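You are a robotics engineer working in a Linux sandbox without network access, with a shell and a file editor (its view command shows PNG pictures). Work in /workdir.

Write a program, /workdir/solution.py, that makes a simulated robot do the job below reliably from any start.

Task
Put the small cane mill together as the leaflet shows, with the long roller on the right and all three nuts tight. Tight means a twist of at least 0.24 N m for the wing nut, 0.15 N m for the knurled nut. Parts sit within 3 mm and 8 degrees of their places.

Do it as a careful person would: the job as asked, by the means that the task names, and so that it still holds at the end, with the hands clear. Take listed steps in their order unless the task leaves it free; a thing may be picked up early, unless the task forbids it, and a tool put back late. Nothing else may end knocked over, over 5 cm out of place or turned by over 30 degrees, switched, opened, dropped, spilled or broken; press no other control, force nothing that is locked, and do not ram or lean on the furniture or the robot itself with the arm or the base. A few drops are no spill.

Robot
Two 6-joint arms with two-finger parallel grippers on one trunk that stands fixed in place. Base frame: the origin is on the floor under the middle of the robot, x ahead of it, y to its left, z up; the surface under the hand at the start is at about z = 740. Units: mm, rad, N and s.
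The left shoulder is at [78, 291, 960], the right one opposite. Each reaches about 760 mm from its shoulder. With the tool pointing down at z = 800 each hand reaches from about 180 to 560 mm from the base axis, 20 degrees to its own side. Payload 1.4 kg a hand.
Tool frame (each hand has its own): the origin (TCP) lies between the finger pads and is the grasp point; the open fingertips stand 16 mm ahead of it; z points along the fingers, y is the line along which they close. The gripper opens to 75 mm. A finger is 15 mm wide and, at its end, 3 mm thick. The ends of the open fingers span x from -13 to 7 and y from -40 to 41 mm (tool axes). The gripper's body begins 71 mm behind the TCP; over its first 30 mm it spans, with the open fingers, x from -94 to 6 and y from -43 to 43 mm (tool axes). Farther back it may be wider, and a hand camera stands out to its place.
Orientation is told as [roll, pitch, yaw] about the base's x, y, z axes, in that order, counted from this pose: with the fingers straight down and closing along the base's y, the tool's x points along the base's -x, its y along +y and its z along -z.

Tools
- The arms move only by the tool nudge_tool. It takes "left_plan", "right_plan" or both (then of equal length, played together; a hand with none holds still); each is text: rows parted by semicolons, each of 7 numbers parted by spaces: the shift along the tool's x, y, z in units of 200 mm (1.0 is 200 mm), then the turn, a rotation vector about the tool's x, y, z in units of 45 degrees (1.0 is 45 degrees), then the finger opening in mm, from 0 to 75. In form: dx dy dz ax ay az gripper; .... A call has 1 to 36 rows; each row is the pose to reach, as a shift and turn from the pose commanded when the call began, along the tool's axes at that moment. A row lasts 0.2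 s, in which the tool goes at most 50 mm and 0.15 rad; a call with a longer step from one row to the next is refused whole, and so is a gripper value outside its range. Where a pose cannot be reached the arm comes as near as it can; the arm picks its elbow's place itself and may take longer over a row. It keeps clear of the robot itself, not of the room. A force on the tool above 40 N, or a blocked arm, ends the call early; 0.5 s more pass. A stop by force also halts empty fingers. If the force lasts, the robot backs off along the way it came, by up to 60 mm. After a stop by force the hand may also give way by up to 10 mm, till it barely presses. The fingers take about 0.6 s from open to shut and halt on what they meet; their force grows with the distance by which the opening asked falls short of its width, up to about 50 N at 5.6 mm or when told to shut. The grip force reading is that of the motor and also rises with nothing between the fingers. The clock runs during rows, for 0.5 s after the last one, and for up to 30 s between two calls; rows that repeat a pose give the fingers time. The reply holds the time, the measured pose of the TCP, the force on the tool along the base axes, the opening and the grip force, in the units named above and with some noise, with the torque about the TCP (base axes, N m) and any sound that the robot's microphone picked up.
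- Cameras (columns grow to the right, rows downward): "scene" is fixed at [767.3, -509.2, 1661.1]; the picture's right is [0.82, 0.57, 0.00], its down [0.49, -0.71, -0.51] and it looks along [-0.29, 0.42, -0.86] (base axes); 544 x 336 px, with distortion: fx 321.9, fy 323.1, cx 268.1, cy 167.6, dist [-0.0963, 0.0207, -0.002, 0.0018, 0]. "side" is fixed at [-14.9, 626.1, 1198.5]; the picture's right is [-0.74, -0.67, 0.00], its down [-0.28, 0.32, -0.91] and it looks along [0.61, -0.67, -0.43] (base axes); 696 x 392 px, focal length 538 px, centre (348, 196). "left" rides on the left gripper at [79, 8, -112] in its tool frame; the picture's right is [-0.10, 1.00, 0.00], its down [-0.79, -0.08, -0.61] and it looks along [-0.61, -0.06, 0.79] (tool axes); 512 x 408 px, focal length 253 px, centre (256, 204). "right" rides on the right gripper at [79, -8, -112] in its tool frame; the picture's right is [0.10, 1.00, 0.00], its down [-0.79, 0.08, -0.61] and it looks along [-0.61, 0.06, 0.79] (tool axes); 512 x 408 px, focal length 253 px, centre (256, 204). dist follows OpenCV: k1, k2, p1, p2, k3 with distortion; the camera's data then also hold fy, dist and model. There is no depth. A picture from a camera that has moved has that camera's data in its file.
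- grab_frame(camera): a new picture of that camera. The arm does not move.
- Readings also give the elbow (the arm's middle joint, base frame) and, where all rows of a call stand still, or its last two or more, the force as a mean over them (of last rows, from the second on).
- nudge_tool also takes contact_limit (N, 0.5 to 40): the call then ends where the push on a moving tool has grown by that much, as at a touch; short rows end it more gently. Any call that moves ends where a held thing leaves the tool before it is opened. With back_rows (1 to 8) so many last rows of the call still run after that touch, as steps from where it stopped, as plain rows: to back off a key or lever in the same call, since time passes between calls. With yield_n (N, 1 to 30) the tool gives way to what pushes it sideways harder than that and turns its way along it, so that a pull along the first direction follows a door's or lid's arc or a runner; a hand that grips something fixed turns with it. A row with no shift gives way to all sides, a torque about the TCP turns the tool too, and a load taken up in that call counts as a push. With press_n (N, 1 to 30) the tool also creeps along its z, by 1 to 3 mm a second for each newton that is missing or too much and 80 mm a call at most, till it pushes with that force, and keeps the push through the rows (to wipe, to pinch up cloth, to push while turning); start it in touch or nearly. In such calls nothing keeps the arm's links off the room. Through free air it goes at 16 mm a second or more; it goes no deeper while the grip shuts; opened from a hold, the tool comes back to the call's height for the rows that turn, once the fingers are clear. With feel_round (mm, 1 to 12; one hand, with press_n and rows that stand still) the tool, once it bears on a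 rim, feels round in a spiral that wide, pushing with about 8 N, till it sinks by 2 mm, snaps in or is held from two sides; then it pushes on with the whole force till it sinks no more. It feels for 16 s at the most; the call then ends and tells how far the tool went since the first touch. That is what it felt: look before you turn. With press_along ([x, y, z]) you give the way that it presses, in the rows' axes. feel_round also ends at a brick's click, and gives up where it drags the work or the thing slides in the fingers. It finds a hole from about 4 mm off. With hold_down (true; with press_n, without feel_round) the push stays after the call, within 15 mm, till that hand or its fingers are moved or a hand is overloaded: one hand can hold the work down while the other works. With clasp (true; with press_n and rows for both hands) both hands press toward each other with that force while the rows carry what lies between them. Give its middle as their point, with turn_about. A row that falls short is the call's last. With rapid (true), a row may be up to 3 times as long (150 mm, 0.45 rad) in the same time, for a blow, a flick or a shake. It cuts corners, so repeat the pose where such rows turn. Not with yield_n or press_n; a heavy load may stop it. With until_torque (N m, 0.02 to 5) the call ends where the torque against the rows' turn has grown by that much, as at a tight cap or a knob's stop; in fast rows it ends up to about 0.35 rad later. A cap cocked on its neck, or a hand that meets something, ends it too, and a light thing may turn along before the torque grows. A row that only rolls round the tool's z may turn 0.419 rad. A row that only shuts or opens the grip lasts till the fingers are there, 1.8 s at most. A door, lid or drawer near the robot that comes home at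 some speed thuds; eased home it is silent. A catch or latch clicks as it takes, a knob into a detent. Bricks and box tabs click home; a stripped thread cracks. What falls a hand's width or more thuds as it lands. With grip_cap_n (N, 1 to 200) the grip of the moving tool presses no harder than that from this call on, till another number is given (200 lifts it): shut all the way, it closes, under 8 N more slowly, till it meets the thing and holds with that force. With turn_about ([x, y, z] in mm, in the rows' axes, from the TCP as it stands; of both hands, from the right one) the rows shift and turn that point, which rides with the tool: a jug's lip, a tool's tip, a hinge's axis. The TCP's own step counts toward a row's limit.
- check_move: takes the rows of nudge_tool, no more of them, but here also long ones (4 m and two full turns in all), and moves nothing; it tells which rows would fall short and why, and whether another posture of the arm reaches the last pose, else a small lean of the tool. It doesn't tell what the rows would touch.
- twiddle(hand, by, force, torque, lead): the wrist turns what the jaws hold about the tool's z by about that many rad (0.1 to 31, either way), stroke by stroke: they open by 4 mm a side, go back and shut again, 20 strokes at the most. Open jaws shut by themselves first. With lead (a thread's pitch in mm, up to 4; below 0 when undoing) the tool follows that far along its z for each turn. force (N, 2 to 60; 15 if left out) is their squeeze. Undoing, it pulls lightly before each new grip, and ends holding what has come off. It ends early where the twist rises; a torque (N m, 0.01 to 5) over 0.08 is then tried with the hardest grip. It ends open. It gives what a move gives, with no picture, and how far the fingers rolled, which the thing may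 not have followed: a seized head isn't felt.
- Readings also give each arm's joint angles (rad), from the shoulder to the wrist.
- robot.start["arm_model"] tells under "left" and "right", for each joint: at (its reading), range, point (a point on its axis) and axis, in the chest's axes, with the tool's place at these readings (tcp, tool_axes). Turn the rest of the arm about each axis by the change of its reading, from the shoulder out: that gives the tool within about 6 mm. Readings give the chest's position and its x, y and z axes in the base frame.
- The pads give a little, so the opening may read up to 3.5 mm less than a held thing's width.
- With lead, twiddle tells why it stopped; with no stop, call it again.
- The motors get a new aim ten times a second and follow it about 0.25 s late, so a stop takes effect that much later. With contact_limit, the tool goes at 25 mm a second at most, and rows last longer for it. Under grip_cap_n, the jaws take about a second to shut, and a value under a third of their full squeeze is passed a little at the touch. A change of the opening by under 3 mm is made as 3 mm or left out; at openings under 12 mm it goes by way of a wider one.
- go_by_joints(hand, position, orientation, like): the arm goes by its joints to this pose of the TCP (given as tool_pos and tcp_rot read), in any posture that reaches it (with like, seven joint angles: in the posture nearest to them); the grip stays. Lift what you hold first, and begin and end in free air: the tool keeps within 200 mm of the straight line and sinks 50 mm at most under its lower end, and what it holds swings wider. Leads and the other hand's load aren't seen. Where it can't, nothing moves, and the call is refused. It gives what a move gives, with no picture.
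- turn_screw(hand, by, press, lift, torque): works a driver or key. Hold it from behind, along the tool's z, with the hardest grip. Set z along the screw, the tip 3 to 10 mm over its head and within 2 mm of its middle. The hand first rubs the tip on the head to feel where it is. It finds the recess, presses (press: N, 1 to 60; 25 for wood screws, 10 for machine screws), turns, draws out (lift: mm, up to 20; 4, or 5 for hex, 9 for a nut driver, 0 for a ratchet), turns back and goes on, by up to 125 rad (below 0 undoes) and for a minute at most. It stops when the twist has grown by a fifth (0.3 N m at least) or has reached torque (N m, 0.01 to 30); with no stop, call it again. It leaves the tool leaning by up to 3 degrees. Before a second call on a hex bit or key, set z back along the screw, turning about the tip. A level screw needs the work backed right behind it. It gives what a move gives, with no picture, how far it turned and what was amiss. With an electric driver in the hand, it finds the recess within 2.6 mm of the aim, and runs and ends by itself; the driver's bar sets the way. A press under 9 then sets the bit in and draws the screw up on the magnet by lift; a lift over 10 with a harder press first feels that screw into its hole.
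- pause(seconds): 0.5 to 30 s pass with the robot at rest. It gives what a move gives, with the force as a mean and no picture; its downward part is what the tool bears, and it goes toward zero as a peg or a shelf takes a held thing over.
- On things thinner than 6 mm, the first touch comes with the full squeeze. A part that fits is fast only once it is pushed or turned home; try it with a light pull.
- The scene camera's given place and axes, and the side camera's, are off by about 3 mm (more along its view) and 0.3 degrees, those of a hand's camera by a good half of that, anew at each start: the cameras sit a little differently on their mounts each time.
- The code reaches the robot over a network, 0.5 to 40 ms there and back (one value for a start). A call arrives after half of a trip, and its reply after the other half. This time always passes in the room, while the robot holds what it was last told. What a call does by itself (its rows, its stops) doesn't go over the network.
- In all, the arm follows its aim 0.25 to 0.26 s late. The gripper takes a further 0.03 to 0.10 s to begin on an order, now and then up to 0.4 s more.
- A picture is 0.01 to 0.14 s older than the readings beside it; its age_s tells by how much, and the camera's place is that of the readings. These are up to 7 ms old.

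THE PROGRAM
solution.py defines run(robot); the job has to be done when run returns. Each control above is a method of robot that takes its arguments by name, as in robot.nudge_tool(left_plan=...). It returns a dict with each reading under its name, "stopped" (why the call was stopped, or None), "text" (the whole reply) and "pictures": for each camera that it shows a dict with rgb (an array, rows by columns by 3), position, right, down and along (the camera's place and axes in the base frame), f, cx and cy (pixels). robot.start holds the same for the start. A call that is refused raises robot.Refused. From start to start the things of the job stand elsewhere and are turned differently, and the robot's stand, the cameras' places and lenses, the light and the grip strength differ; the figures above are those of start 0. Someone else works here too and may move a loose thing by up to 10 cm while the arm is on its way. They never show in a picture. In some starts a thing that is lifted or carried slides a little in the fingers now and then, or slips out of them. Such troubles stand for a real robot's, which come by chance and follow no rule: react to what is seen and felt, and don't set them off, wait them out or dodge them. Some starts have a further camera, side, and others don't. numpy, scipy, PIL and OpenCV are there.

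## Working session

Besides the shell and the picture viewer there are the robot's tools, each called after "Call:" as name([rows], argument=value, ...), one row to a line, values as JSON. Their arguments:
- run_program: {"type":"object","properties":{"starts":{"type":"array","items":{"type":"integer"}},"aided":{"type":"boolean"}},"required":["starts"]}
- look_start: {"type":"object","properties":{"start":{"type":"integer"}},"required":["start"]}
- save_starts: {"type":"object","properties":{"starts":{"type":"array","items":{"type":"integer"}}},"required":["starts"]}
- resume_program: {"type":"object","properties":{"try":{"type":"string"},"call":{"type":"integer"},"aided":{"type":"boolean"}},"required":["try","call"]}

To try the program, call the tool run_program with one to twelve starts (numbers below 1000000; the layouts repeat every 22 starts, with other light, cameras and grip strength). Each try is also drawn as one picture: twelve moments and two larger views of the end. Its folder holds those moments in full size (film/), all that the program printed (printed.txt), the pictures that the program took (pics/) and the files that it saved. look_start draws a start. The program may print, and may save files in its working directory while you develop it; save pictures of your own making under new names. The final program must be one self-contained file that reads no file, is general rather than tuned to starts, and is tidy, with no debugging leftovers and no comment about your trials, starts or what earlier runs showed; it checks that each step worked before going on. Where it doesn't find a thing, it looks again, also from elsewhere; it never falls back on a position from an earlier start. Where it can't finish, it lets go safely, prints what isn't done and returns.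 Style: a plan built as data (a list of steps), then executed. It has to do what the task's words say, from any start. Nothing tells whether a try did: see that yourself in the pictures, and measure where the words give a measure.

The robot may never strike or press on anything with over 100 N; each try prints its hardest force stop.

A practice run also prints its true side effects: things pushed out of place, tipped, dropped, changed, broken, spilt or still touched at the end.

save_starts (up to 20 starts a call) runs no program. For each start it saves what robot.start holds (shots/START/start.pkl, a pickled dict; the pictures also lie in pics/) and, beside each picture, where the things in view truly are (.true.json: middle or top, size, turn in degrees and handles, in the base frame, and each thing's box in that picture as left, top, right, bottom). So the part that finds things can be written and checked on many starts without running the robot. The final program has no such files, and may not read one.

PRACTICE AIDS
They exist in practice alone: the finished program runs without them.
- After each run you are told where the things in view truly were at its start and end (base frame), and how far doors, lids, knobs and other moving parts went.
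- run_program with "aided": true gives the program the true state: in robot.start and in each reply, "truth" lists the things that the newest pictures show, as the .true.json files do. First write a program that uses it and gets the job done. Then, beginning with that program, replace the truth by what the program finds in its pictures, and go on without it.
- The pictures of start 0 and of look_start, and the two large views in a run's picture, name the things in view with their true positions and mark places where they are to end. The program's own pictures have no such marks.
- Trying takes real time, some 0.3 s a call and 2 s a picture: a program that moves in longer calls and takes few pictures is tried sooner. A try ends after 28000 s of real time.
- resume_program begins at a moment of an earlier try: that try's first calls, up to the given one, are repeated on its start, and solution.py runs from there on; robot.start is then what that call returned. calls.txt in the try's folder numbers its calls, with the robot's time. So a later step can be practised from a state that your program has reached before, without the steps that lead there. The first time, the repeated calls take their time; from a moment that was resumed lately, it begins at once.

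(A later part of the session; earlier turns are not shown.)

```bash
cd /workdir && cat src/80_handling.py src/85_fitting.py
```

```text
# ---------------------------------------------------------------------------------- handling

VIEWS = [
    [(470, -90), (430, -330), (620, -300), (470, 90), (430, 300), (620, 220)],
    [(330, -150), (600, -60), (600, -460), (380, -460), (330, 130), (640, 60), (570, 380), (350, 400)],
]


def survey(world, views):
    """Looks at the table from these views, each a point and maybe a side and height; returns the things that turned up."""
    pictures, lost = [], world.lost
    for x, y, *details in views:
        arm = world.arms[int(y < 0)]
        park(world, arm.partner)
        if overlook(world, arm, np.array([x, y, TABLE]), *details):
            picture = world.shoot(arm)
            if world.things or world.find_mill(picture):
                pictures.append((picture, world.mill.pose))
    if pictures:
        world.search([picture.carry(world.mill.pose @ inverse(then)) for picture, then in pictures])
    return [thing for thing in lost if thing not in world.lost]


def find(world, kind):
    """Looks for the lost things of a kind where they were last and then all over, and for how they lie from close by."""
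    places = [apply(thing.pose, thing.shape.heart)[:2] for thing in world.lost if thing.kind == kind and thing.position.any()]
    near = [[place + step for step in steps] for steps in ([(0, 0)], [(-70, 0), (50, -80), (50, 80)]) for place in places]
    for views in near + VIEWS:
        for thing in survey(world, views) if any(thing.kind == kind for thing in world.lost) else ():
            world.lose(thing)
            survey(world, [(*apply(thing.pose, thing.shape.heart)[:2], side, 140) for side in (-60, 0, 60)])
    if not world.loose(kind):
        raise Trouble(f'the {kind} is nowhere to be seen')


def tool_on(thing, carry, rise=0):
    """The tool's pose for a grip on a standing thing, or so much above that."""
    level = upright(thing.pose)
    return shifted(level @ carry.tool, apply(thing.pose, carry.grip.point) - apply(level, carry.grip.point) + rise * UP)


def clearance(thing, point):
    """How far the fingertips must rise from this point of a thing to be well above it."""
    skin = (thing.shape.skin - point) @ thing.pose[:3, :3].T
    return skin[np.linalg.norm(skin[:, :2], axis=1) < 30, 2].max() + 16


def confirm(world, arm, thing, settled=True):
    least = 0 if thing.parent else 0.8 * STANCES[thing.kind].share
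    if world.look(arm, thing, settled) <= least and world.look(arm, thing, False) <= least:
        if thing.parent is None:
            world.lose(thing)
        raise Trouble(f'the {thing.kind} is not where it was')


def inspect(world, thing, carry):
    """Takes a close look at a thing from well above."""
    park(world, carry.arm.partner)
    travel(world, carry.arm, tool_on(thing, carry, clearance(thing, carry.grip.point) + 30), 75)
    confirm(world, carry.arm, thing, False)


def reach(world, thing, carry, opening):
    """Brings the open fingers exactly to the grip's point."""
    arm = carry.arm
    park(world, arm.partner)
    travel(world, arm, tool_on(thing, carry, clearance(thing, carry.grip.point) + carry.grip.depth), opening)
    confirm(world, arm, thing)
    arm.glide(tool_on(thing, carry, 16))
    for tolerance in (1.3, 1.6, 2, 2.5, 3, 3.5):
        arm.ease(tool_on(thing, carry))
        confirm(world, arm, thing)
        if np.linalg.norm(apply(arm.pose - tool_on(thing, carry), NIB)) < tolerance:
            return
    raise Trouble(f'the fingers do not get to the {thing.kind}')


def grasp(world, thing, carry):
    arm, grip = carry.arm, carry.grip
    reach(world, thing, carry, grip.width + GAPE + 4)
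    arm.set_grip(0)
    width = arm.opening
    if abs(width - grip.width) > grip.leeway:
        if thing.parent is None:
            arm.release(max(width, grip.width) + GAPE)
            arm.lift(clearance(thing, grip.point) + 8)
            world.lose(thing)
        raise Trouble(f'the fingers shut to {width:.0f} mm on the {thing.kind}')


def take(world, thing, carry):
    arm = carry.arm
    grasp(world, thing, carry)
    world.look(arm, thing)
    arm.held, arm.width, arm.origin = thing, arm.opening, upright(thing.pose)
    thing.hand_to(arm, [0.1] * 3 + [0.004] * 3)
    arm.bear(WEIGHTS.get(thing.kind, 0.1))
    arm.lift(35)
    check_held(world, arm, False)


def check_held(world, arm, settled=True):
    if arm.opening < arm.width / 2:
        raise Trouble(f'the {arm.held.kind} has slipped out of the fingers')
    if not world.look(arm, arm.held, settled) and not world.look(arm, arm.held, False):
        raise Trouble(f'the {arm.held.kind} does not show in the fingers')


def let_go(world, arm, parent, T, sigmas):
    """Opens the fingers on a thing that now stands at this pose, and rises clear of it."""
    thing = arm.held
    point = apply(inverse(thing.local), NIB)
    arm.bear(0)
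    arm.release(arm.width + GAPE)
    arm.held = None
    world.admit(thing, parent, T, sigmas)
    arm.lift(clearance(thing, point) + 4)


def set_down(world, arm, T):
    """Puts the held thing down at this pose in the room; an upright roller goes into a hole of its block."""
    thing = arm.held
    if 'roller' in thing.kind and not fallen(T):
        T = inverse(world.block.pose) @ T
        seat = Seat(thing.kind, HOLES[int(T[0, 3] > 0)], world.block.shape.high[2], Insertion.land)
        world.belief.loosen(world.block.slot, standing(world.block.shape, T, 2, 0.03))
        Insertion(world, arm, seat, flat_pose(*seat.place, yaw_of(T)), world.block).run()
        T = world.block.pose @ flat_pose(*seat.place, yaw_of(T))
    else:
        travel(world, arm, shifted(T, 25 * UP) @ inverse(thing.local))
        check_held(world, arm, False)
        arm.ease(shifted(T, 5 * UP) @ inverse(thing.local))
        arm.dip(thing.position[2] - T[2, 3] + 4, thing.position)
        T = shifted(T, (thing.position - T[:3, 3]) * [1, 1, 0])
    let_go(world, arm, None, T, standing(thing.shape, T))
    if fallen(arm.origin):
        world.lose(thing)
    else:
        confirm(world, arm, thing, False)


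def fetch(world, kind, goals, rise):
    """Takes up a thing in a grip that suits one of the goals on the mill and the way down to it; returns the hand and that goal."""
    def end(thing):
        return Place(world, thing, [world.mill.pose @ goal for goal in goals], GRIPS[kind], 2, rise)

    def first_sight(thing):
        start = place_of(world, thing, table_grips(thing))
        carry = plan_carry(start, end(thing))
        if not carry.arm:
            carry = plan_carry(start, start)
            carry = carry._replace(cost=carry.cost + 1e3)
        return carry, thing

    for carries_left in range(7, -1, -1):
        find(world, kind)
        carry, thing = min(map(first_sight, world.loose(kind)), key=lambda option: option[0].cost)
        if not carry.arm:
            world.lose(thing)
            raise Trouble(f'no hand reaches the {kind}')
        inspect(world, thing, carry)
        carry, last = plan_next(world, thing, end(thing), carries_left)
        goal = inverse(world.mill.pose) @ carry.goal
        world.tried.append(carry)
        take(world, thing, carry)
        if last:
            return carry.arm, flat_pose(*goals[0][:3, 3], yaw_of(goal))
        set_down(world, carry.arm, carry.goal)
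        world.tried.pop()
    raise Trouble(f'the {kind} does not stay upright')


# ----------------------------------------------------------------------------------- fitting

# Where a part goes, in the mill's axes: its place, the height at which it first meets what takes
# it, the way to put it in, its yaw (None for any), the seat of the roller whose square it sits on,
# and for a nut the height at which it is tight.
Seat = namedtuple('Seat', 'kind place rim way yaw shaft tight', defaults=[None] * 3)
SEATED = 1.6
PUSH = Grip((0, 0, 26), ROUND, 0)


class Insertion:
    """Brings a held thing to the entry of its seat in the base, with the other hand's camera watching from the side."""

    def __init__(self, world, arm, seat, goal, base):
        self.world, self.arm, self.seat, self.goal, self.base = world, arm, seat, goal, base
        self.thing, self.watcher = arm.held, None

    def target(self, height):
        return self.base.pose @ shifted(self.goal, (height - self.goal[2, 3]) * UP)

    def tool(self, height):
        return self.target(height) @ inverse(self.thing.local)

    def placing(self):
        return inverse(self.base.pose) @ self.thing.pose

    def height(self):
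        return self.placing()[2, 3]

    def look(self, settled=True):
        check_held(self.world, self.arm, settled)
        if self.watcher:
            self.world.look(self.watcher, self.thing)

    def approach(self):
        world, arm, rim = self.world, self.arm, self.seat.rim
        low = self.tool(rim + 10)
        travel(world, arm, arm.true_pose(raised(arm, arm.posture(low), low[2, 3] + 16)))
        check_held(world, arm, False)
        arm.ease(self.tool(rim + 10))
        if watch(world, arm.partner, self.target(rim)[:3, 3], rim + 10 - self.goal[2, 3]):
            self.watcher = arm.partner
        self.look()

    def miss(self):
        """By how much the thing would miss its entry if the shoulder alone lowered it."""
        off = self.thing.position - self.target(self.seat.rim)[:3, 3]
        return np.linalg.norm(off - off[2] * self.arm.swoop(self.thing.position)[0])

    def aim(self):
        """Comes down again and again until the arm happens to rest right over the entry."""
        for tolerance in np.linspace(0.55, 1.3, 12):
            self.arm.ease(shifted(self.tool(self.seat.rim), 4 * self.arm.swoop(self.thing.position)[0]))
            if self.miss() < tolerance + 0.2:
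                self.look()
                if self.miss() < tolerance:
                    return

    def wiggle(self):
        """Presses lightly and works the thing to and fro."""
        centre = self.target(self.height())[:3, 3]
        square = self.seat.shaft is not None
        poses = [shifted(swung(self.tool(self.height()), centre, square * 0.16 * np.sin(angle / 3)),
                         2.2 * np.sin(angle / 6) * rot_z(angle)[0]) for angle in np.linspace(0, 6 * np.pi, 31)]
        self.arm.drag(poses, 4)

    def sinks_to(self, height):
        """Goes straight down, with a wiggle where it catches; tells whether it got there."""
        start = self.height()
        self.arm.drag([self.tool(each) for each in np.linspace(start, height - 1.5, int(abs(start - height) / 3) + 3)])
        if self.height() > height + 3:
            self.wiggle()
        return self.height() < height + 3

    def enter(self, depth):
        self.arm.dip(max(2, self.height() - self.seat.rim + depth), self.thing.position)

    def off_centre(self):
        return np.linalg.norm((self.placing() - self.goal)[:2, 3])

    # The three ways to put a thing in; each tells whether it may now be let go.

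    def lower(self):
        """All the way down, for what fits loosely."""
        rim, bottom = self.seat.rim, self.goal[2, 3]
        self.enter(6)
        if not all(map(self.sinks_to, np.linspace(rim, bottom, int((rim - bottom) / 13) + 2)[1:])):
            return False
        for force in (5, 10):
            self.arm.press(force, self.thing.position)
            self.look(False)
            if self.height() < bottom + SEATED and self.off_centre() < 3 and lean_of(self.placing()) < 6 * DEG:
                return True
        return False

    def press(self):
        """With a firm push, for what fits tightly."""
        self.enter(6)
        self.look()
        if self.off_centre() > 1.5:
            return False
        for force in (30, 36):
            self.arm.press(force, self.thing.position)
            self.look(False)
            if self.height() < self.goal[2, 3] + 1:
                break
        return self.height() < self.seat.rim - 4

    def land(self):
        """Upright and softly, with no push, for a roller: it would lever its bush askew or jump out of it."""
        bottom = self.goal[2, 3]
        self.enter(6)
        if not self.sinks_to(bottom + 6):
            return False
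        self.look()
        for depth in (1, 3):
            self.arm.drag([self.tool(each) for each in np.linspace(self.height(), bottom - depth, 8)])
            if self.height() < bottom + 1:
                break
        return self.height() < bottom + 3

    def run(self):
        self.approach()
        for _ in range(4):
            self.aim()
            if self.seat.way(self):
                return
            self.arm.relax()
            self.arm.lift(self.seat.rim + 12 - self.height())
            self.look(False)
        raise Trouble(f'the {self.thing.kind} does not go in')


def goals_for(world, seat):
    """The poses on the mill at which a part would sit right."""
    if seat.yaw is None:
        return [flat_pose(*seat.place, yaw) for yaw in yaws(seat.kind, 15 * DEG)]
    turn = wrap(yaw_of(world.on_mill(world.fitted[seat.shaft])) - seat.yaw, QUARTER) if seat.shaft else 0
    return [flat_pose(*seat.place, seat.yaw + turn)]


def put_in_seat(world, thing, lean):
    T = flat_pose(*thing.seat.place, yaw_of(world.on_mill(thing)))
    world.admit(thing, world.mill, T, [0.6, 0.6, 40 * lean, lean, max(lean, 0.1 * (thing.kind == 'crank')), 0.04])


def suppose_seated(world, thing):
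    """Leaves it to the next review to tell whether the part is in its seat."""
    put_in_seat(world, thing, 0.06)
    thing.misses = world.MISSING


def examine(world, arm, thing):
    """Finds out how a part that this hand has just left sits in its seat."""
    for lean in (0.035, 0.12):
        put_in_seat(world, thing, lean)
        if world.look(arm, thing) > STANCES[thing.kind].share:
            return parked(arm.partner) or world.look(arm.partner, thing)
        arm.lift(15)
    suppose_seated(world, thing)
    raise Trouble(f'the {thing.kind} does not show in its seat')


def revisit(world, thing):
    """Looks at a fitted part from either side; it is lost if it is in plain view and does not show."""
    thing.misses, missed = 0, False
    for arm in world.arms:
        park(world, arm.partner)
        if overlook(world, arm, apply(thing.pose, thing.shape.heart), 0, 110):
            for settled in (True, False):
                share = world.look(arm, thing, settled)
                if share > 0.8 * STANCES[thing.kind].share:
                    return
                missed = missed or share or thing.misses
    if missed:
        print(f'  the {thing.kind} is not in its seat')
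        world.lose(thing)


def covered(world, seat):
    """Tells whether another part lies over this seat."""
    axis = apply(world.mill.pose, [seat.place, seat.place + 500 * UP])
    above = [(thing.shape, apply(inverse(thing.pose), axis)) for other, thing in world.fitted.items() if other.place[2] > seat.place[2]]
    return any(shape.hides(ends[:1], ends[1]) for shape, ends in above)


def review(world, everything=False):
    """Revisits the parts that the last pictures have missed, from the top down; mostly just those that lie open."""
    def doubtful():
        return [thing for seat, thing in world.fitted.items()
                if thing.misses >= world.MISSING and thing not in visited and (everything or not covered(world, seat))]

    visited = []
    while doubtful():
        visited.append(max(doubtful(), key=lambda thing: thing.seat.place[2]))
        revisit(world, visited[-1])
    if visited:
        clear_hands(world)


def fit_part(world, seat):
    if seat not in world.fitted:
        if covered(world, seat):
            raise Trouble(f'another part lies over the seat of the {seat.kind}')
        arm, goal = fetch(world, seat.kind, goals_for(world, seat), max(40, seat.rim + 10 - seat.place[2]))
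        thing = arm.held
        thing.seat = seat
        Insertion(world, arm, seat, goal, world.mill).run()
        for other in world.fitted.values():
            world.belief.loosen(other.slot, [0.2, 0.2, 0.1, 0.004, 0.004, 0.03 * (other.kind != 'plate')])
        let_go(world, arm, world.mill, goal, [0.5] * 3 + [0.02] * 3)
        examine(world, arm, thing)
    highest = seat.rim if seat.way is Insertion.press else seat.place[2] + 4.5
    if not (seat.tight or seat.place[2]) - 4.5 < world.on_mill(world.fitted[seat])[2, 3] < highest:
        suppose_seated(world, world.fitted[seat])
        raise Trouble(f'the {seat.kind} does not sit at its height')


def push_home(world, seat):
    """Pushes a bush down with both fingertips if it stands proud or askew."""
    bush = world.fitted[seat]
    for force in (30, 36):
        T = world.on_mill(bush)
        if T[2, 3] + bush.shape.girth * lean_of(T) < seat.place[2] + 0.8:
            return
        carry = plan_hold(place_of(world, bush, [PUSH]))
        reach(world, bush, carry, GAPE)
        carry.arm.dip(6, apply(carry.arm.pose, NIB))
        carry.arm.press(force, apply(carry.arm.pose, NIB))
        carry.arm.lift(22)
        examine(world, carry.arm, bush)
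    if world.on_mill(bush)[2, 3] > seat.place[2] + 2.5:
        raise Trouble('the bush does not go home')


def straighten(world, seat):
    """Takes a leaning roller by its top and sets it upright, and its bush with it."""
    roller = world.fitted[seat]
    for limit in (1.8, 2.2, 2.6):
        if lean_of(world.on_mill(roller)) < limit * DEG:
            return
        carry = plan_hold(place_of(world, roller, GRIPS[seat.kind]))
        arm = carry.arm
        grasp(world, roller, carry)
        goal = world.mill.pose @ flat_pose(*seat.place, yaw_of(world.on_mill(roller))) @ inverse(roller.pose) @ arm.pose
        aim = goal
        for _ in range(3):
            arm.drag([between(arm.pose, aim, share) for share in np.linspace(0, 1, 5)], 12)
            miss = (goal[:3, 3] - arm.position) * [1, 1, 0]
            if np.linalg.norm(miss) < 1:
                break
            aim = shifted(aim, 0.7 * miss)
        arm.release(carry.grip.width + GAPE)
        arm.lift(clearance(roller, carry.grip.point) + 4)
        watch(world, arm.partner, apply(roller.pose, roller.shape.centre))
        examine(world, arm, roller)
```

```bash
cd /workdir && cat src/60_world.py src/95_plan.py
```

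```text
# ------------------------------------------------------------------------------------- world

# How each kind of thing stands: its heights over the table, the turn after which it looks the same,
# the share of its edges that must show for it to count as found, and the ways in which it may lie
# after a fall: its lean in degrees about an axis, and the lean to which one carry turns it back.
Stance = namedtuple('Stance', 'heights period share falls', defaults=[()])
Fall = namedtuple('Fall', 'lean turned axis', defaults=[np.array([0, 1, 0])])
ALONG = np.array([1, 0, 0])
TOPPLED = [Fall(74, 90), Fall(90, 0), Fall(107, 90)]
STANCES = {
    'mill': Stance([0], 4 * QUARTER, 0.34),
    'plate': Stance([12, 0], 2 * QUARTER, 0.45),
    'crank': Stance([0], 4 * QUARTER, 0.38, [Fall(89, 12, ALONG), Fall(89, 12, -ALONG)]),
    'gear': Stance([0], QUARTER, 0.2),
    'long roller': Stance([8], QUARTER, 0.33, TOPPLED),
    'short roller': Stance([8], QUARTER, 0.33, TOPPLED),
    'bush': Stance([0], 0, 0.38, [Fall(68, 0), Fall(90, 12), Fall(180, 104)]),
    'knurled nut': Stance([0], 0, 0.38, [Fall(90, 25)]),
    'strainer': Stance([0], 0, 0.38, [Fall(90, 15), Fall(180, 105)]),
    'wing nut': Stance([0], 2 * QUARTER, 0.35, [Fall(109, 35, ALONG)]),
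}
LOOKALIKES = [['plate'], ['crank'], ['gear'], ['long roller', 'short roller'], ['bush', 'knurled nut'],
              ['strainer', 'wing nut']]
NUDGE = np.array([3, 3, 0.5, 0.02, 0.02, 0.15])
SLIP = np.array([2.5, 0.2, 2.5, 0.01, 0.08, 0.02])
Find = namedtuple('Find', 'merit pose')


def standing(shape, T, position=3.0, yaw=0.1):
    """The uncertainty of a body that rests on the table; a fallen one may lean on something."""
    rise, lean = (1.5, 0.07) if fallen(T) else (0.25, 0.003)
    return shape.jolts(T, [position, position, rise, lean, lean, yaw])


def lies(kind, falls):
    """The poses in which a thing may rest on the origin, with or without those after a fall."""
    stance = STANCES[kind]
    return ([pose(height * UP) for height in stance.heights]
            + [SHAPES[kind].resting(rot(fall.lean * DEG * fall.axis)) for fall in stance.falls if falls])


def lie_of(thing, turned=False):
    """The pose in which a thing would rest on the origin as it lies now, or once turned back."""
    fall = min([Fall(0, 0), *STANCES[thing.kind].falls],
               key=lambda fall: (abs(fall.lean * DEG - lean_of(thing.pose)), -np.cross(UP, fall.axis) @ thing.pose[2, :3]))
    return thing.shape.resting(rot((fall.turned if turned else fall.lean) * DEG * fall.axis))


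def yaws(kind, step, lie=np.eye(4)):
    """Turns about the upright, a step apart, that cover all the looks of a thing which lies so."""
    period = STANCES[kind].period if abs(lie[2, 2]) > 0.999 else 2 * np.pi
    return np.linspace(0, period, max(1, round(period / step)), endpoint=False)


def best_fit(fits):
    return max(fits, key=lambda fit: fit.share + fit.telltale / 2 if fit else -1)


class World:
    """What is known of the table and the hands, kept up to date by pictures."""

    GRAIN = np.diag(np.square([0.08] * 3 + [0.0015] * 3))
    LIKELY, SURE = 0.22, 0.34
    MISSING = 3

    def __init__(self, robot, kinds):
        self.robot, self.belief = robot, Belief()
        self.left, self.right = self.arms = [Arm(robot, self.belief, side) for side in ('left', 'right')]
        self.left.partner, self.right.partner = self.right, self.left
        self.mill, self.rest, self.block = (Thing(self.belief, kind) for kind in ('mill', 'rest', 'block'))
        self.things, self.lost = [], [Thing(self.belief, kind) for kind in kinds]
        self.tried, self.steadying = [], None

    @property
    def fitted(self):
        return {thing.seat: thing for thing in self.things if thing.parent is self.mill}

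    def loose(self, kind):
        return [thing for thing in self.things if thing.kind == kind and thing.parent is None]

    def on_mill(self, thing):
        """A thing's pose in the mill's axes."""
        return inverse(self.mill.pose) @ thing.pose

    def admit(self, thing, parent, T, sigmas):
        thing.put(parent, T, sigmas)
        self.things += [thing] * (thing not in self.things)
        self.lost = [each for each in self.lost if each is not thing]
        thing.misses = 0

    def stand(self, thing, T):
        self.admit(thing, None, T, standing(thing.shape, T))

    def lose(self, thing):
        """What falls at the mill may knock other parts off it."""
        if thing.parent and np.linalg.norm(self.on_mill(thing)[:2, 3]) < 150:
            for part in self.fitted.values():
                part.misses = self.MISSING
        thing.put(None, thing.pose, [0] * 6)
        self.things.remove(thing)
        self.lost.append(thing)

    # following things

    def fitter(self, picture, shape, but=None):
        bodies = picture.hands + [(thing.shape, thing.pose) for thing in self.things if thing is not but]
        return Fitter(picture, shape, bodies)

    def shoot(self, arm, but=None):
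        """A new picture from this arm's camera, placed by the fingers and the standing things that it shows."""
        arm.catch_up()
        picture = Picture(self.robot.grab_frame(camera=arm.side)['pictures'][arm.side], arm.camera)
        if not arm.held:
            for finger in arm.fingers:
                self.sight(picture, finger)
        self.refresh(picture)
        for thing in self.things:
            if thing is not but and not isinstance(thing.parent, Arm):
                self.share_shown(picture, thing, self.sight(picture, thing))
        return picture

    def refresh(self, picture):
        picture.fix()
        picture.hands = [(part.shape, part.pose) for arm in self.arms for part in arm.parts
                         if part.kind != 'camera' or arm.camera is not picture.camera]

    def doubt(self, picture, thing):
        """The covariance of a thing's pose as this picture's camera sees it."""
        rows = self.belief.relation(thing, picture.camera)
        return rows @ self.belief.spread @ rows.T + self.GRAIN

    def match(self, picture, thing, turn=0.0, jolt=np.zeros((6, 6)), widest=np.inf):
        """Fits a thing to the picture near where it is expected."""
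        spread = self.doubt(picture, thing) + jolt @ jolt.T
        return self.fitter(picture, thing.shape, thing).fit(thing.pose @ flat_pose(yaw=turn), spread, widest)

    def learn(self, picture, thing, fit):
        if fit and fit.share > self.LIKELY:
            self.belief.observe(thing, picture.camera, inverse(picture.pose) @ fit.pose, self.doubt(picture, thing), fit.spread)
            self.refresh(picture) if picture.hands else picture.fix()
        return fit

    def sight(self, picture, thing):
        """Learns from a thing's edges if they are there; returns the fit, or None if too little shows."""
        return self.learn(picture, thing, self.match(picture, thing))

    def track(self, picture, thing, jolt):
        """Fits a thing that may have been moved along the jolt's columns; also tells whether it was."""
        steady = self.match(picture, thing)
        for scale in (1, 2.5):
            moved = steady and self.match(picture, thing, jolt=scale * jolt)
            if moved and moved.share > max(self.SURE, steady.share + 0.15):
                self.belief.loosen(thing.slot, scale * jolt)
                return moved, True
            if not steady or steady.share > self.SURE:
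                break
        return steady, False

    def follow_held(self, picture, thing, settled):
        """A held thing's own camera shows whether it has slid, but cannot well tell how far off it is."""
        slip = adjoint(inverse(thing.local) @ pose(NIB)) * SLIP
        if not settled:
            self.belief.loosen(thing.slot, np.c_[slip / 8, np.diag([0.3] * 3 + [0.005] * 3)])
        fit, slid = self.track(picture, thing, slip)
        if slid or not settled:
            self.learn(picture, thing, fit)
            sight = unit(apply(inverse(thing.pose), picture.eye) - thing.shape.centre)
            self.belief.loosen(thing.slot, np.r_[1.2 * sight, 0, 0, 0][:, None])
        return fit

    def follow_turned(self, picture, thing, jolt):
        """Finds a thing again that may be turned by any angle."""
        self.belief.loosen(thing.slot, jolt)
        turns = yaws(thing.kind, 15 * DEG) if thing.shape.girth < 40 and not fallen(thing.pose) else [0]
        fit = best_fit(self.match(picture, thing, turn) for turn in turns)
        if fit and fit.share > self.LIKELY:
            turn = wrap(yaw_of(inverse(thing.pose) @ fit.pose), STANCES[thing.kind].period or 1e-6)
            thing.local = thing.local @ flat_pose(yaw=turn)
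        return self.sight(picture, thing)

    def look(self, arm, thing, settled=True):
        """Takes a picture and learns from it, last about this thing; returns the share of its edges that showed."""
        picture, nudge = self.shoot(arm, thing), thing.shape.jolts(thing.pose, NUDGE)
        if thing.parent is arm:
            fit = self.follow_held(picture, thing, settled)
        elif isinstance(thing.parent, Arm):
            self.belief.loosen(thing.slot, [0.1] * 3 + [0.002] * 3)
            fit = self.sight(picture, thing)
        elif not settled:
            fit = self.follow_turned(picture, thing, [0, 0, 0, 0, 0, 0.15] if thing.parent else nudge)
        elif thing.parent:
            fit = self.sight(picture, thing)
        else:
            fit = self.learn(picture, thing, self.track(picture, thing, nudge)[0])
        return self.share_shown(picture, thing, fit)

    def share_shown(self, picture, thing, fit):
        """Also counts the misses of a thing in plain view; the mill's own edges must not pass for those of a part."""
        if fit and fit.share > self.LIKELY:
            if thing.shape.colours[0] == 'green' or self.fitter(picture, thing.shape, thing).greenness(fit.pose) < 0.5:
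                thing.misses = 0
                return fit.share
        thing.misses += bool(fit and fit.count > 50)
        return 0

    # finding things

    def charts(self, pictures):
        """Each picture's colour maps, with what is known already left out."""
        masks = (sum(picture.outline(*body) for body in self.fitter(picture, None).screens) for picture in pictures)
        return [picture.colours(cv2.dilate(mask, np.ones((3, 3))) > 0) for picture, mask in zip(pictures, masks)]

    def votes(self, kind, lie, pictures, charts):
        """The poses at which the colours of a thing that lies so best stand out in the pictures, each with its score."""
        shape = SHAPES[kind]
        probes = {colour: apply(lie, points) for colour, points in shape.probes().items()}
        girth = np.linalg.norm(apply(lie, np.vstack(shape.solids))[:, :2], axis=1).max()
        colour, points = next(iter(probes.items()))
        middle = points[:, 2].mean() * UP
        core = {colour: points[np.argsort(np.linalg.norm(points - middle, axis=1))[:6]]}
        ring = {colour: middle + [(girth + 12) * rot_z(a)[0] for a in np.arange(10) * np.pi / 5]}

        def vote(spots, yaw, probes):
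            evidence = np.vstack([picture.sample(chart[colour], spots, points @ rot_z(-yaw))
                                  for picture, chart in zip(pictures, charts) for colour, points in probes.items()])
            return evidence.sum(0) / (abs(evidence).sum(0) + 0.5 * len(evidence) / len(pictures))

        def contrast(spots):
            return vote(spots, 0, core) > np.maximum(vote(spots, 0, ring) + 0.4, 0)

        spots = np.vstack([part[contrast(part)] for part in np.array_split(bench(max(3, shape.radius / 25)), 4)])[:20000]
        if not len(spots):
            return
        turns = yaws(kind, 8 / girth, lie)
        scores = np.array([vote(spots, yaw, probes) for yaw in turns])
        best, turn = scores.max(0) - 0.3 * (vote(spots, 0, ring) + 0.8), turns[scores.argmax(0)]
        for _ in range(7):
            k = best.argmax()
            if best[k] > 0.15:
                yield best[k], flat_pose(*spots[k], turn[k]) @ lie
            best[np.linalg.norm(spots - spots[k], axis=1) < 1.3 * girth] = -1

    def find_mill(self, picture):
        """Looks for the mill's base, which then tells every later picture where its camera is."""
        for _, guess in itertools.islice(self.votes('mill', np.eye(4), [picture], self.charts([picture])), 2):
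            self.mill.put(None, guess, standing(self.mill.shape, guess, 25, 0.15))
            fit = self.match(picture, self.mill, widest=8)
            if fit and fit.share > STANCES['mill'].share:
                self.learn(picture, self.mill, fit)
                self.things.append(self.mill)
                return True
        return False

    def judge(self, kind, vote, guess, pictures):
        """Fits a thing of this kind near the guess in the clearest pictures; None if it is not there."""
        shape, heart = SHAPES[kind], apply(guess, SHAPES[kind].heart)
        if any(thing.shape.depth(apply(inverse(thing.pose), [heart])) < 0 for thing in self.things):
            return None

        def fit_near(fitter, T, position, yaw):
            root = standing(shape, T, position, yaw)
            return fitter.fit(T, root @ root.T)

        fitters = [self.fitter(picture, shape) for picture in pictures]
        fitters.sort(key=lambda fitter: -len(fitter.visible(guess)[0]) / np.linalg.norm(fitter.picture.eye - heart))
        turns, play = (yaws(kind, 15 * DEG, guess), 0.12) if shape.girth < 40 else ([0], 0.05)
        spread = 3.5 + fallen(guess) * shape.radius / 12
        best = best_fit(fit_near(fitters[0], swung(guess, heart, turn), spread, play) for turn in turns)
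        if not best:
            return None
        fits = [best, *filter(None, (fit_near(fitter, best.pose, 2, 0.05) for fitter in fitters[1:3]))]
        counts = [fit.count for fit in fits]
        share, telltale = np.average([(fit.share, fit.telltale) for fit in fits], 0, counts)
        merit = share * sum(counts) / (sum(counts) + 30) + (telltale + vote) / 2 - 0.05 * fallen(guess)
        return Find(merit, upright(best.pose)) if share > STANCES[kind].share else None

    def search(self, pictures):
        """Looks for the lost things in the pictures, the big ones first; those seen before may have fallen over."""
        for kinds in LOOKALIKES:
            wanted, sites = [thing for thing in self.lost if thing.kind in kinds], []
            charts = wanted and self.charts(pictures)
            for kind in sorted({thing.kind for thing in wanted}):
                shape, seen = SHAPES[kind], any(thing.kind == kind and thing.position.any() for thing in wanted)
                finds = (self.judge(kind, *candidate, pictures)
                         for lie in lies(kind, seen) for candidate in self.votes(kind, lie, pictures, charts))
                for find in sorted(filter(None, finds), key=lambda find: -find.merit):
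                    near = (site for site in sites for other in site.values()
                            if np.linalg.norm(apply(find.pose - other.pose, shape.heart)[:2]) < 1.4 * shape.girth)
                    site = next(near, {})
                    sites += [site] * (not site)
                    site.setdefault(kind, find)
            merits = [[site[thing.kind].merit if thing.kind in site else 0 for site in sites] for thing in wanted]
            for row, column in zip(*linear_sum_assignment(merits, maximize=True)) if sites else ():
                if merits[row][column]:
                    self.stand(wanted[row], sites[column][wanted[row].kind].pose)
                    self.add_stand(wanted[row])

    def add_stand(self, thing):
        """At first the plate lies on a rest and the two rollers stand in a block."""
        rollers = [roller.position for roller in self.loose('long roller') + self.loose('short roller')]
        if thing.kind == 'plate' and thing.position[2] > TABLE + 6 and self.rest not in self.things:
            self.stand(self.rest, shifted(thing.pose, -12 * UP))
        elif len(rollers) == 2 and self.block not in self.things:
            middle, (dx, dy, _) = np.mean(rollers, 0), rollers[1] - rollers[0]
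            self.stand(self.block, flat_pose(*middle[:2], TABLE, np.arctan2(dy, dx)))


# -------------------------------------------------------------------------------------- plan

def take_stock(world):
    for arm in world.arms:
        arm.jump(arm.posture(parking(arm)))
    for views in VIEWS + VIEWS[:1]:
        if world.lost:
            survey(world, views)
    if not world.things:
        raise Trouble('the mill is nowhere to be seen')


def withdraw(world, arm):
    """Takes an empty hand away, or puts back what it holds."""
    if arm.held and arm.opening < arm.width / 2:
        thing, arm.held = arm.held, None
        arm.bear(0)
        if thing.seat and np.linalg.norm(world.on_mill(thing)[:2, 3] - thing.seat.place[:2]) < 4:
            suppose_seated(world, thing)
        else:
            world.lose(thing)
    if arm.held:
        arm.relax()
        if arm.held.position[2] < TABLE + 180:
            arm.lift(45)
        set_down(world, arm, arm.origin)
    elif arm is world.steadying:
        free_crank(world)
    elif not parked(arm):
        arm.release(max(arm.grip, arm.opening + GAPE * (arm.grip == 0)))
    park(world, arm)


def recover(world):
    """After a trouble, frees both hands, the wider open one first; tells whether that worked."""
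    arms = sorted(world.arms, key=lambda arm: -arm.grip)
    return any(all([attempt(world, withdraw, arm) for arm in arms]) for _ in range(3))


STRAINER = Seat('strainer', (-60, 0, 39.6), 48.2, Insertion.lower)
LEFT_BUSH = Seat('bush', (0, 24, 40.6), 51.3, Insertion.press)
RIGHT_BUSH = Seat('bush', (0, -24, 40.6), 51.3, Insertion.press)
SHORT_ROLLER = Seat('short roller', (0, 24, 47), 61, Insertion.land, -30 * DEG)
LONG_ROLLER = Seat('long roller', (0, -24, 47), 61, Insertion.land, 45 * DEG)
PLATE = Seat('plate', (0, 0, 118.2), 174, Insertion.lower, QUARTER)
LEFT_WING_NUT = Seat('wing nut', (0, 85.1, 136), 142.7, Insertion.lower, 5 * DEG, tight=128.7)
RIGHT_WING_NUT = Seat('wing nut', (0, -85.1, 136), 142.7, Insertion.lower, 40 * DEG, tight=128.7)
LEFT_GEAR = Seat('gear', (0, 24, 129.8), 149, Insertion.lower, SHORT_ROLLER.yaw, SHORT_ROLLER)
RIGHT_GEAR = Seat('gear', (0, -24, 129.8), 174, Insertion.lower, LONG_ROLLER.yaw, LONG_ROLLER)
CRANK = Seat('crank', (0, -24, 148.4), 174, Insertion.lower, LONG_ROLLER.yaw, LONG_ROLLER)
KNURLED_NUT = Seat('knurled nut', (0, -24, 168.6), 174, Insertion.lower, tight=162.8)

# The torques are wrist readings, which include about 0.17 N m of the joints' own friction.
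Step = namedtuple('Step', 'name action details', defaults=[()])
PLAN = [
    Step('find the mill and its parts', take_stock),
    Step('put the strainer into the spout', fit_part, [STRAINER]),
    Step('press in the left bush', fit_part, [LEFT_BUSH]),
    Step('see that the left bush is home', push_home, [LEFT_BUSH]),
    Step('press in the right bush', fit_part, [RIGHT_BUSH]),
    Step('see that the right bush is home', push_home, [RIGHT_BUSH]),
    Step('stand the short roller on the left', fit_part, [SHORT_ROLLER]),
    Step('see that the short roller is upright', straighten, [SHORT_ROLLER]),
    Step('stand the long roller on the right', fit_part, [LONG_ROLLER]),
    Step('see that the long roller is upright', straighten, [LONG_ROLLER]),
    Step('lay the bridge plate on', fit_part, [PLATE]),
    Step('put the left wing nut on', fit_part, [LEFT_WING_NUT]),
    Step('tighten the left wing nut', tighten, [LEFT_WING_NUT, 0.7]),
    Step('put the right wing nut on', fit_part, [RIGHT_WING_NUT]),
    Step('tighten the right wing nut', tighten, [RIGHT_WING_NUT, 0.7]),
    Step('put the left gear on', fit_part, [LEFT_GEAR]),
    Step('put the right gear on', fit_part, [RIGHT_GEAR]),
    Step('put the crank on', fit_part, [CRANK]),
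    Step('put the knurled nut on', fit_part, [KNURLED_NUT]),
    Step('hold the crank and tighten the knurled nut', clamp_crank, [CRANK, KNURLED_NUT, 0.58]),
    Step('turn the crank as the leaflet shows it', turn_crank, [CRANK, KNURLED_NUT, 15 * DEG]),
    Step('see that every part is still in its seat', review, [True]),
    Step('take the hands away', clear_hands),
]
ATTEMPTS = 6


def attempt(world, action, *details):
    """Tells whether the action went through."""
    try:
        action(world, *details)
        return True
    except (Trouble, world.robot.Refused, np.linalg.LinAlgError) as trouble:
        print(f'  {trouble}')
        return False


def carry_out(world, number):
    """Tries a step once; returns the number of the step that is due then, which is an earlier one if its part has come off."""
    step = PLAN[number]
    if attempt(world, step.action, *step.details):
        world.tried, number = [], number + 1
    elif not recover(world):
        raise Trouble('the hands do not come free')
    if not attempt(world, review):
        recover(world)
    undone = (k for k, step in enumerate(PLAN[:number]) if step.action is fit_part and step.details[0] not in world.fitted)
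    return next(undone, number)


def run(robot):
    world = World(robot, [step.details[0].kind for step in PLAN if step.action is fit_part])
    number, tries = 0, Counter()
    try:
        while number < len(PLAN):
            tries[number] += 1
            if tries[number] > ATTEMPTS:
                raise Trouble('this step keeps failing')
            print(PLAN[number].name)
            number = carry_out(world, number)
        print('The mill is put together.')
    except Trouble as trouble:
        recover(world)
        print(f'Giving up, as {trouble}. Not done: ' + '; '.join(step.name for step in PLAN[number:]))
```

```bash
cd /workdir && cat harness.py probe8.py full.py; cat runs/063_start41/states.txt | head -60; cat plan2.py
```

```text
from dev import *
import io,json,re,traceback,functools
LOG=None; R=None
def log(*a):
    global LOG
    if LOG is None: LOG=open('log.txt','a',buffering=1)
    print('#%d %.0fs'%(R.n,R.clock),*a,file=LOG)
class Spy:
    def __init__(s,r,n=0): s.r,s.n,s.start,s.Refused,s.truth,s.last,s.clock=r,n,r.start,r.Refused,r.start.get('truth'),None,0; s.wait=0; s.cpu=time.process_time(); s.worst=0
    def __getattr__(s,k):
        f=getattr(s.r,k)
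        def g(**kw):
            s.n+=1; t=time.time(); c=time.process_time()-s.cpu
            if c>15: log('cpu gap %.0f'%c)
            try: r=f(**kw)
            except s.Refused as e: log('REFUSED',k,e); raise
            finally: s.wait+=time.time()-t; s.cpu=time.process_time()
            s.truth=r.get('truth') or s.truth
            if 'clock' in r: s.clock=r['clock']; s.last=r
            if r.get('stopped'): log('STOPPED',r['stopped'])
            for key in r:
                if key not in KEYS and key!='taken' and 'joints allow' not in key and 'mean force' not in key and 'stops so far' not in key and 'every row' not in key and 'stopped in row' not in key: log('key',key,str(r[key])[:200])
            return r
        return g
KEYS={'clock','stopped','text','pictures','truth','chest position','chest axes'}|{a+'_'+b for a in('left','right') for b in('tool_pos','tcp_rot','force','moment','opening','finger_force','joint angles','elbow')}
class P(pickle.Pickler):
    def persistent_id(s,o):
        if isinstance(o,Spy): return 'robot'
        if isinstance(o,Shape): return next(k for k,v in SHAPES.items() if v is o)
def save(state,robot,tag=''):
    with open(f'state{robot.n}.pkl','wb') as f: P(f).dump(state)
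    open('states.txt','a').write(f'{robot.n} {tag}\n')
def load(run,n,robot=None,start=None):
    class U(pickle.Unpickler):
        def persistent_load(s,k): return robot if k=='robot' else SHAPES[k]
    w,k=U(open(f'/workdir/runs/{int(run):03d}_start{start_no() if start is None else start}/state{n}.pkl','rb')).load()
    for t in w.things+w.lost+[w.mill,w.rest,w.block]+[p for a in w.arms for p in a.parts]:
        t.__dict__.setdefault('misses',0); t.__dict__.setdefault('seat',None)
    for s,t in w.__dict__.pop('fitted',{}).items(): t.seat=s
    seats=[s.details[0] for s in PLAN if s.action is fit_part]
    for t in w.things+w.lost:
        if t.seat: t.seat=next(s for s in seats if s[:2]==t.seat[:2])
    return w,k
def dump(w,p,arm,focus,shares):
    with open('looks.pkl','ab') as f: pickle.dump(dict(png=cv2.imencode('.jpg',p.rgb[:,:,::-1],[1,95,cv2.IMWRITE_JPEG_SAMPLING_FACTOR,cv2.IMWRITE_JPEG_SAMPLING_FACTOR_444])[1],lens=dict(f=p.focal,cx=p.middle[0]+.5,cy=p.middle[1]+.5),n=w.robot.n,side=arm.side,cam=p.camera.pose,shares=shares,truth=w.robot.truth if w.robot.start.get('truth') else None,focus=[(t.kind,t.pose) for t in focus],things=[(t.kind,t.pose) for t in w.things if t.kind[0]!='x'],hands=[(t.kind,t.pose) for a in w.arms for t in a.parts if not(t.kind=='camera' and a is arm)]),f)
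def tru(w,t):
    c=[x for x in (w.robot.truth or []) if NAMES.get(x['name'])==t.kind.strip('_')]
    if not c: return ''
    x=min(c,key=lambda x:np.linalg.norm(true_pose(x)[1][:3,3]-t.position)); T=true_pose(x)[1]
    return '| err %s tilt %s yaw %s'%((t.position-T[:3,3]).round(1),x['tilt'],x['yaw'])
def rel(w,t):
    T=w.on_mill(t); return '%s lean %.1f yaw %.0f'%(T[:3,3].round(1),lean_of(T)/DEG,yaw_of(T)/DEG)
S=dict(pic=None,fits=[],inlook=False)
def wrap_(owner,name):
    def deco(g):
        f=getattr(owner,name); h=lambda *a,**k: g(f,*a,**k); h.__name__=name; setattr(owner,name,h); return h
    return deco
@wrap_(World,'shoot')
def _(f,w,arm,but=None):
    S['fits']=[]; p=S['pic']=f(w,arm,but)
    if not S['inlook']: dump(w,p,arm,[],[]); log('shoot',arm.side,' '.join('%s %.2f'%(k[:4],v) for k,v in S['fits']))
    return p
@wrap_(World,'learn')
def _(f,w,p,t,fit):
    if fit: S['fits'].append((t.kind,fit.share))
    return f(w,p,t,fit)
@wrap_(World,'share_shown')
def _(f,w,p,t,fit):
    S['fit']=fit; return f(w,p,t,fit)
@wrap_(World,'look')
def _(f,w,arm,t,settled=True):
    S['inlook']=True
    try: r=f(w,arm,t,settled)
    finally: S['inlook']=False
    fit=S['fit']; dump(w,S['pic'],arm,[t],[fit and fit.share]); S['pic']=None
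    log('look',arm.side[0],t.kind,'' if settled else 'uns','OK' if r else 'NO',fit and '%.2f/%d'%(fit.share,fit.count),'mill %.2f'%dict(S['fits']).get('mill',0),rel(w,t),tru(w,t))
    return r
@wrap_(World,'search')
def _(f,w,pics):
    before=list(w.lost); f(w,pics)
    for t in before:
        if t not in w.lost: log('found',t.kind,apply(t.pose,t.shape.heart).round(0),'yaw %.0f lean %.0f dir %.0f'%(yaw_of(t.pose)/DEG,lean_of(t.pose)/DEG,np.arctan2(t.pose[1,2],t.pose[0,2])/DEG),true_err(t),tru(w,t))
    log('still lost',[t.kind for t in w.lost])
def true_err(t):
    c=[np.linalg.norm(T[:2,3]-t.position[:2]) for k,T in truth_of(start_no()) if k==t.kind]
    return 'off %.0f'%min(c)+(' WRONG' if min(c)>15 and R.n<60 else '')
def start_no(): return int(re.search(r'start(\d+)',os.getcwd()).group(1))
@wrap_(Arm,'ease')
def _(f,a,goal):
    f(a,goal); d=difference(pose(goal[:3,3]),pose(a.position,a.pose[:3,:3]@goal[:3,:3].T))
    log('ease',a.side[0],'miss',d[:3].round(1),(d[3:]/DEG).round(1),'trail',(a.trail*1e3).round(0),'w %.1f'%a.weight,'q3 %.2f'%a.q[2])
for name in ('dip','press','lift','set_grip','glide'):
    @wrap_(Arm,name)
    def _(f,a,*x,name=name,**k):
        z=a.position; f(a,*x,**k); log(name,a.side[0],'' if name=='glide' else '%.1f'%x[0],'moved',(a.position-z).round(1),'F',a.force,'open',a.opening)
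@wrap_(Arm,'drag')
def _(f,a,*x,**k):
    z=a.position; h=heading_of(a.pose); r=f(a,*x,**k); log('drag',a.side[0],'moved',(a.position-z).round(1),'turn %.0f'%(wrap(heading_of(a.pose)-h)/DEG),'F',a.force,'M',a.moment,'open',a.opening); return r
@wrap_(Insertion,'miss')
def _(f,i):
    r=f(i); log('miss %.2f'%r); return r
@wrap_(mill,'take')
def _(f,w,t,c):
    T=upright(t.pose)@c.tool; log('TAKE',t.kind,c.arm.side,'cost %.1f'%c.cost,'at',t.position.round(0),'head %.0f tilt %.0f'%(heading_of(T)/DEG,tilt_of(T)/DEG),'goal',c.goal[:3,3].round(0),'lean %.0f>%.0f'%(lean_of(t.pose)/DEG,lean_of(c.goal)/DEG),'tilt %.0f'%(tilt_of(c.goal@c.tool)/DEG),'width',c.grip.width); return f(w,t,c)
@wrap_(mill,'travel')
def _(f,w,a,goal,*x):
    t=time.process_time(); n=R.clock; f(w,a,goal,*x); log('travel',a.side[0],goal[:3,3].round(0),'miss',(a.position-goal[:3,3]).round(0),'cpu %.1f sim %.0f'%(time.process_time()-t,R.clock-n))
@wrap_(mill,'revisit')
def _(f,w,t):
    log('REVISIT',t.kind,t.misses); f(w,t); log('REVISITED',t.kind,'lost' if t in w.lost else 'kept')
@wrap_(mill,'attempt')
def _(f,w,action,*d):
    def g(w,*d):
        try: action(w,*d)
        except Trouble as e: log('TROUBLE',e,'@',' < '.join(x.name for x in traceback.extract_tb(e.__traceback__)[::-1] if 'mill.py' in x.filename)); raise
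    return f(w,g,*d)
def go(robot,run=None,call=0,first=None,last=99,before=None,state=None):
    global R
    R=robot=Spy(robot,call); t0=time.time()
    if run is None: w,k=World(robot,[s.details[0].kind for s in PLAN if s.action is fit_part]),0
    else: w,k=load(run,state or call,robot); w.robot=robot
    if before: first=before(w) or first
    k=k if first is None else first; tries=Counter()
    while k<min(last+1,len(PLAN)):
        step=PLAN[k]; log('=====',k,step.name); c,n=robot.clock,robot.n; tries[k]+=1
        if tries[k]>ATTEMPTS: print(k,'FAILED'); recover(w); break
        try: k2=mill.carry_out(w,k)
        except Exception: log(traceback.format_exc()); print(traceback.format_exc()[-900:]); return w
        if k2<=k or k in(10,14,18) or k2==len(PLAN): print(k,'>',k2,'#%d %.0fs'%(robot.n,robot.clock),end='; ')
        k=k2; save((w,k),robot,step.name)
    print('\nreal %.0f s, waited %.0f, cpu %.0f'%(time.time()-t0,robot.wait,time.process_time()))
    return w
import sys; sys.path.insert(0,'/workdir')
from harness import *
def sync(w):
    for a in w.arms: a.read(w.robot.start); a.grip=a.opening
    for a in w.arms: a.jump(a.q)
def run(robot):
    s=start_no()
    if s==41:
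        def before(w):
            sync(w); t=w.loose('short roller')[0]; t.seat=SHORT_ROLLER; suppose_seated(w,t)
            recover(w); review(w)
            return next(k for k,step in enumerate(PLAN) if step.action is fit_part and step.details[0] not in w.fitted)
        go(robot,62,206,last=10,before=before,state=152)
    if s==40: go(robot,62,361,last=14)
    if s==42:
        f=Spanner.runs_free; n=[0]
        def g(sp):
            n[0]+=1
            if n[0]==2: sp.world.steadying.set_grip(40); sp.world.steadying.opening=5; sp.world.steadying.grip=0
            return f(sp)
        Spanner.runs_free=g
        go(robot,62,806)
import sys; sys.path.insert(0,'/workdir')
from harness import *
def run(robot): go(robot)
364 press in the left bush
364 see that the left bush is home
364 press in the right bush
364 see that the right bush is home
372 stand the short roller on the left
372 stand the short roller on the left
508 stand the short roller on the left
508 see that the short roller is upright
557 stand the long roller on the right
557 see that the long roller is upright
721 lay the bridge plate on
878 lay the bridge plate on
1039 lay the bridge plate on
1313 lay the bridge plate on
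1593 lay the bridge plate on
1801 lay the bridge plate on
from plan1 import *
rg=np.random.default_rng(int(sys.argv[1])); N=int(sys.argv[2]); kinds=sys.argv[3:]
seats={s.details[0].kind:s.details[0] for s in PLAN if s.action is fit_part}
for i in range(N):
    k=int(rg.choice([0,1,2,5,7,8,9,12,13,14,17,18,19,21])); kind=rg.choice(kinds or ['strainer','bush','short roller','long roller','crank']); w,m=mk(k); t=w.loose(kind)[0]
    L=lies(kind,True)[1:]; lie=L[rg.integers(len(L))]; room=Room(w,w.left,ignore=t,alone=True)
    while True:
        T=flat_pose(*(t.position[:2]+rg.uniform(0,.6)*(m.position-t.position)[:2]+rg.normal(size=2)*40),TABLE,rg.uniform(-3.14,3.14))@lie
        if room.gap(t.shape,T)>8: break
    t.put(None,T,[0]*6); seat=seats[kind]._replace(shaft=None); out=[]; t0=time.time()
    for n in range(7):
        end=Place(w,t,[m.pose@g for g in goals_for(w,seat)],GRIPS[kind],2,max(40,seat.rim+10-seat.place[2]))
        try: c,last=plan_next(w,t,end,True)
        except Trouble as e: out.append('XXXX'); break
        a,b=upright(t.pose)@c.tool,c.goal@c.tool
        out.append('%s%.0f h%.0f t%.0f>h%.0f t%.0f L%.0f'%(c.arm.side[0],c.cost,heading_of(a)/DEG,tilt_of(a)/DEG,heading_of(b)/DEG,tilt_of(b)/DEG,lean_of(c.goal)/DEG)+('' if last else ' @%.0f,%.0f'%tuple(apply(c.goal,t.shape.heart)[:2])))
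        if last: break
        t.put(None,c.goal,[0]*6)
        if not('roller' in kind and not fallen(c.goal)):
            ax=np.cross(UP,c.goal[:3,2]); h=apply(c.goal,t.shape.heart); l=lean_of(c.goal)
            tgt=min([0]+[f.lean*DEG for f in STANCES[kind].falls],key=lambda x:abs(x-l+.1))
            t.put(None,shifted(t.shape.resting(rot(unit(ax)*(tgt-l))@c.goal[:3,:3]),[h[0],h[1],TABLE]),[0]*6)
    print(k,kind,'%.0f'%(lean_of(T)/DEG),apply(T,t.shape.heart)[:2].round(0),'%.0fs'%(time.time()-t0),' | '.join(out),flush=True)
```

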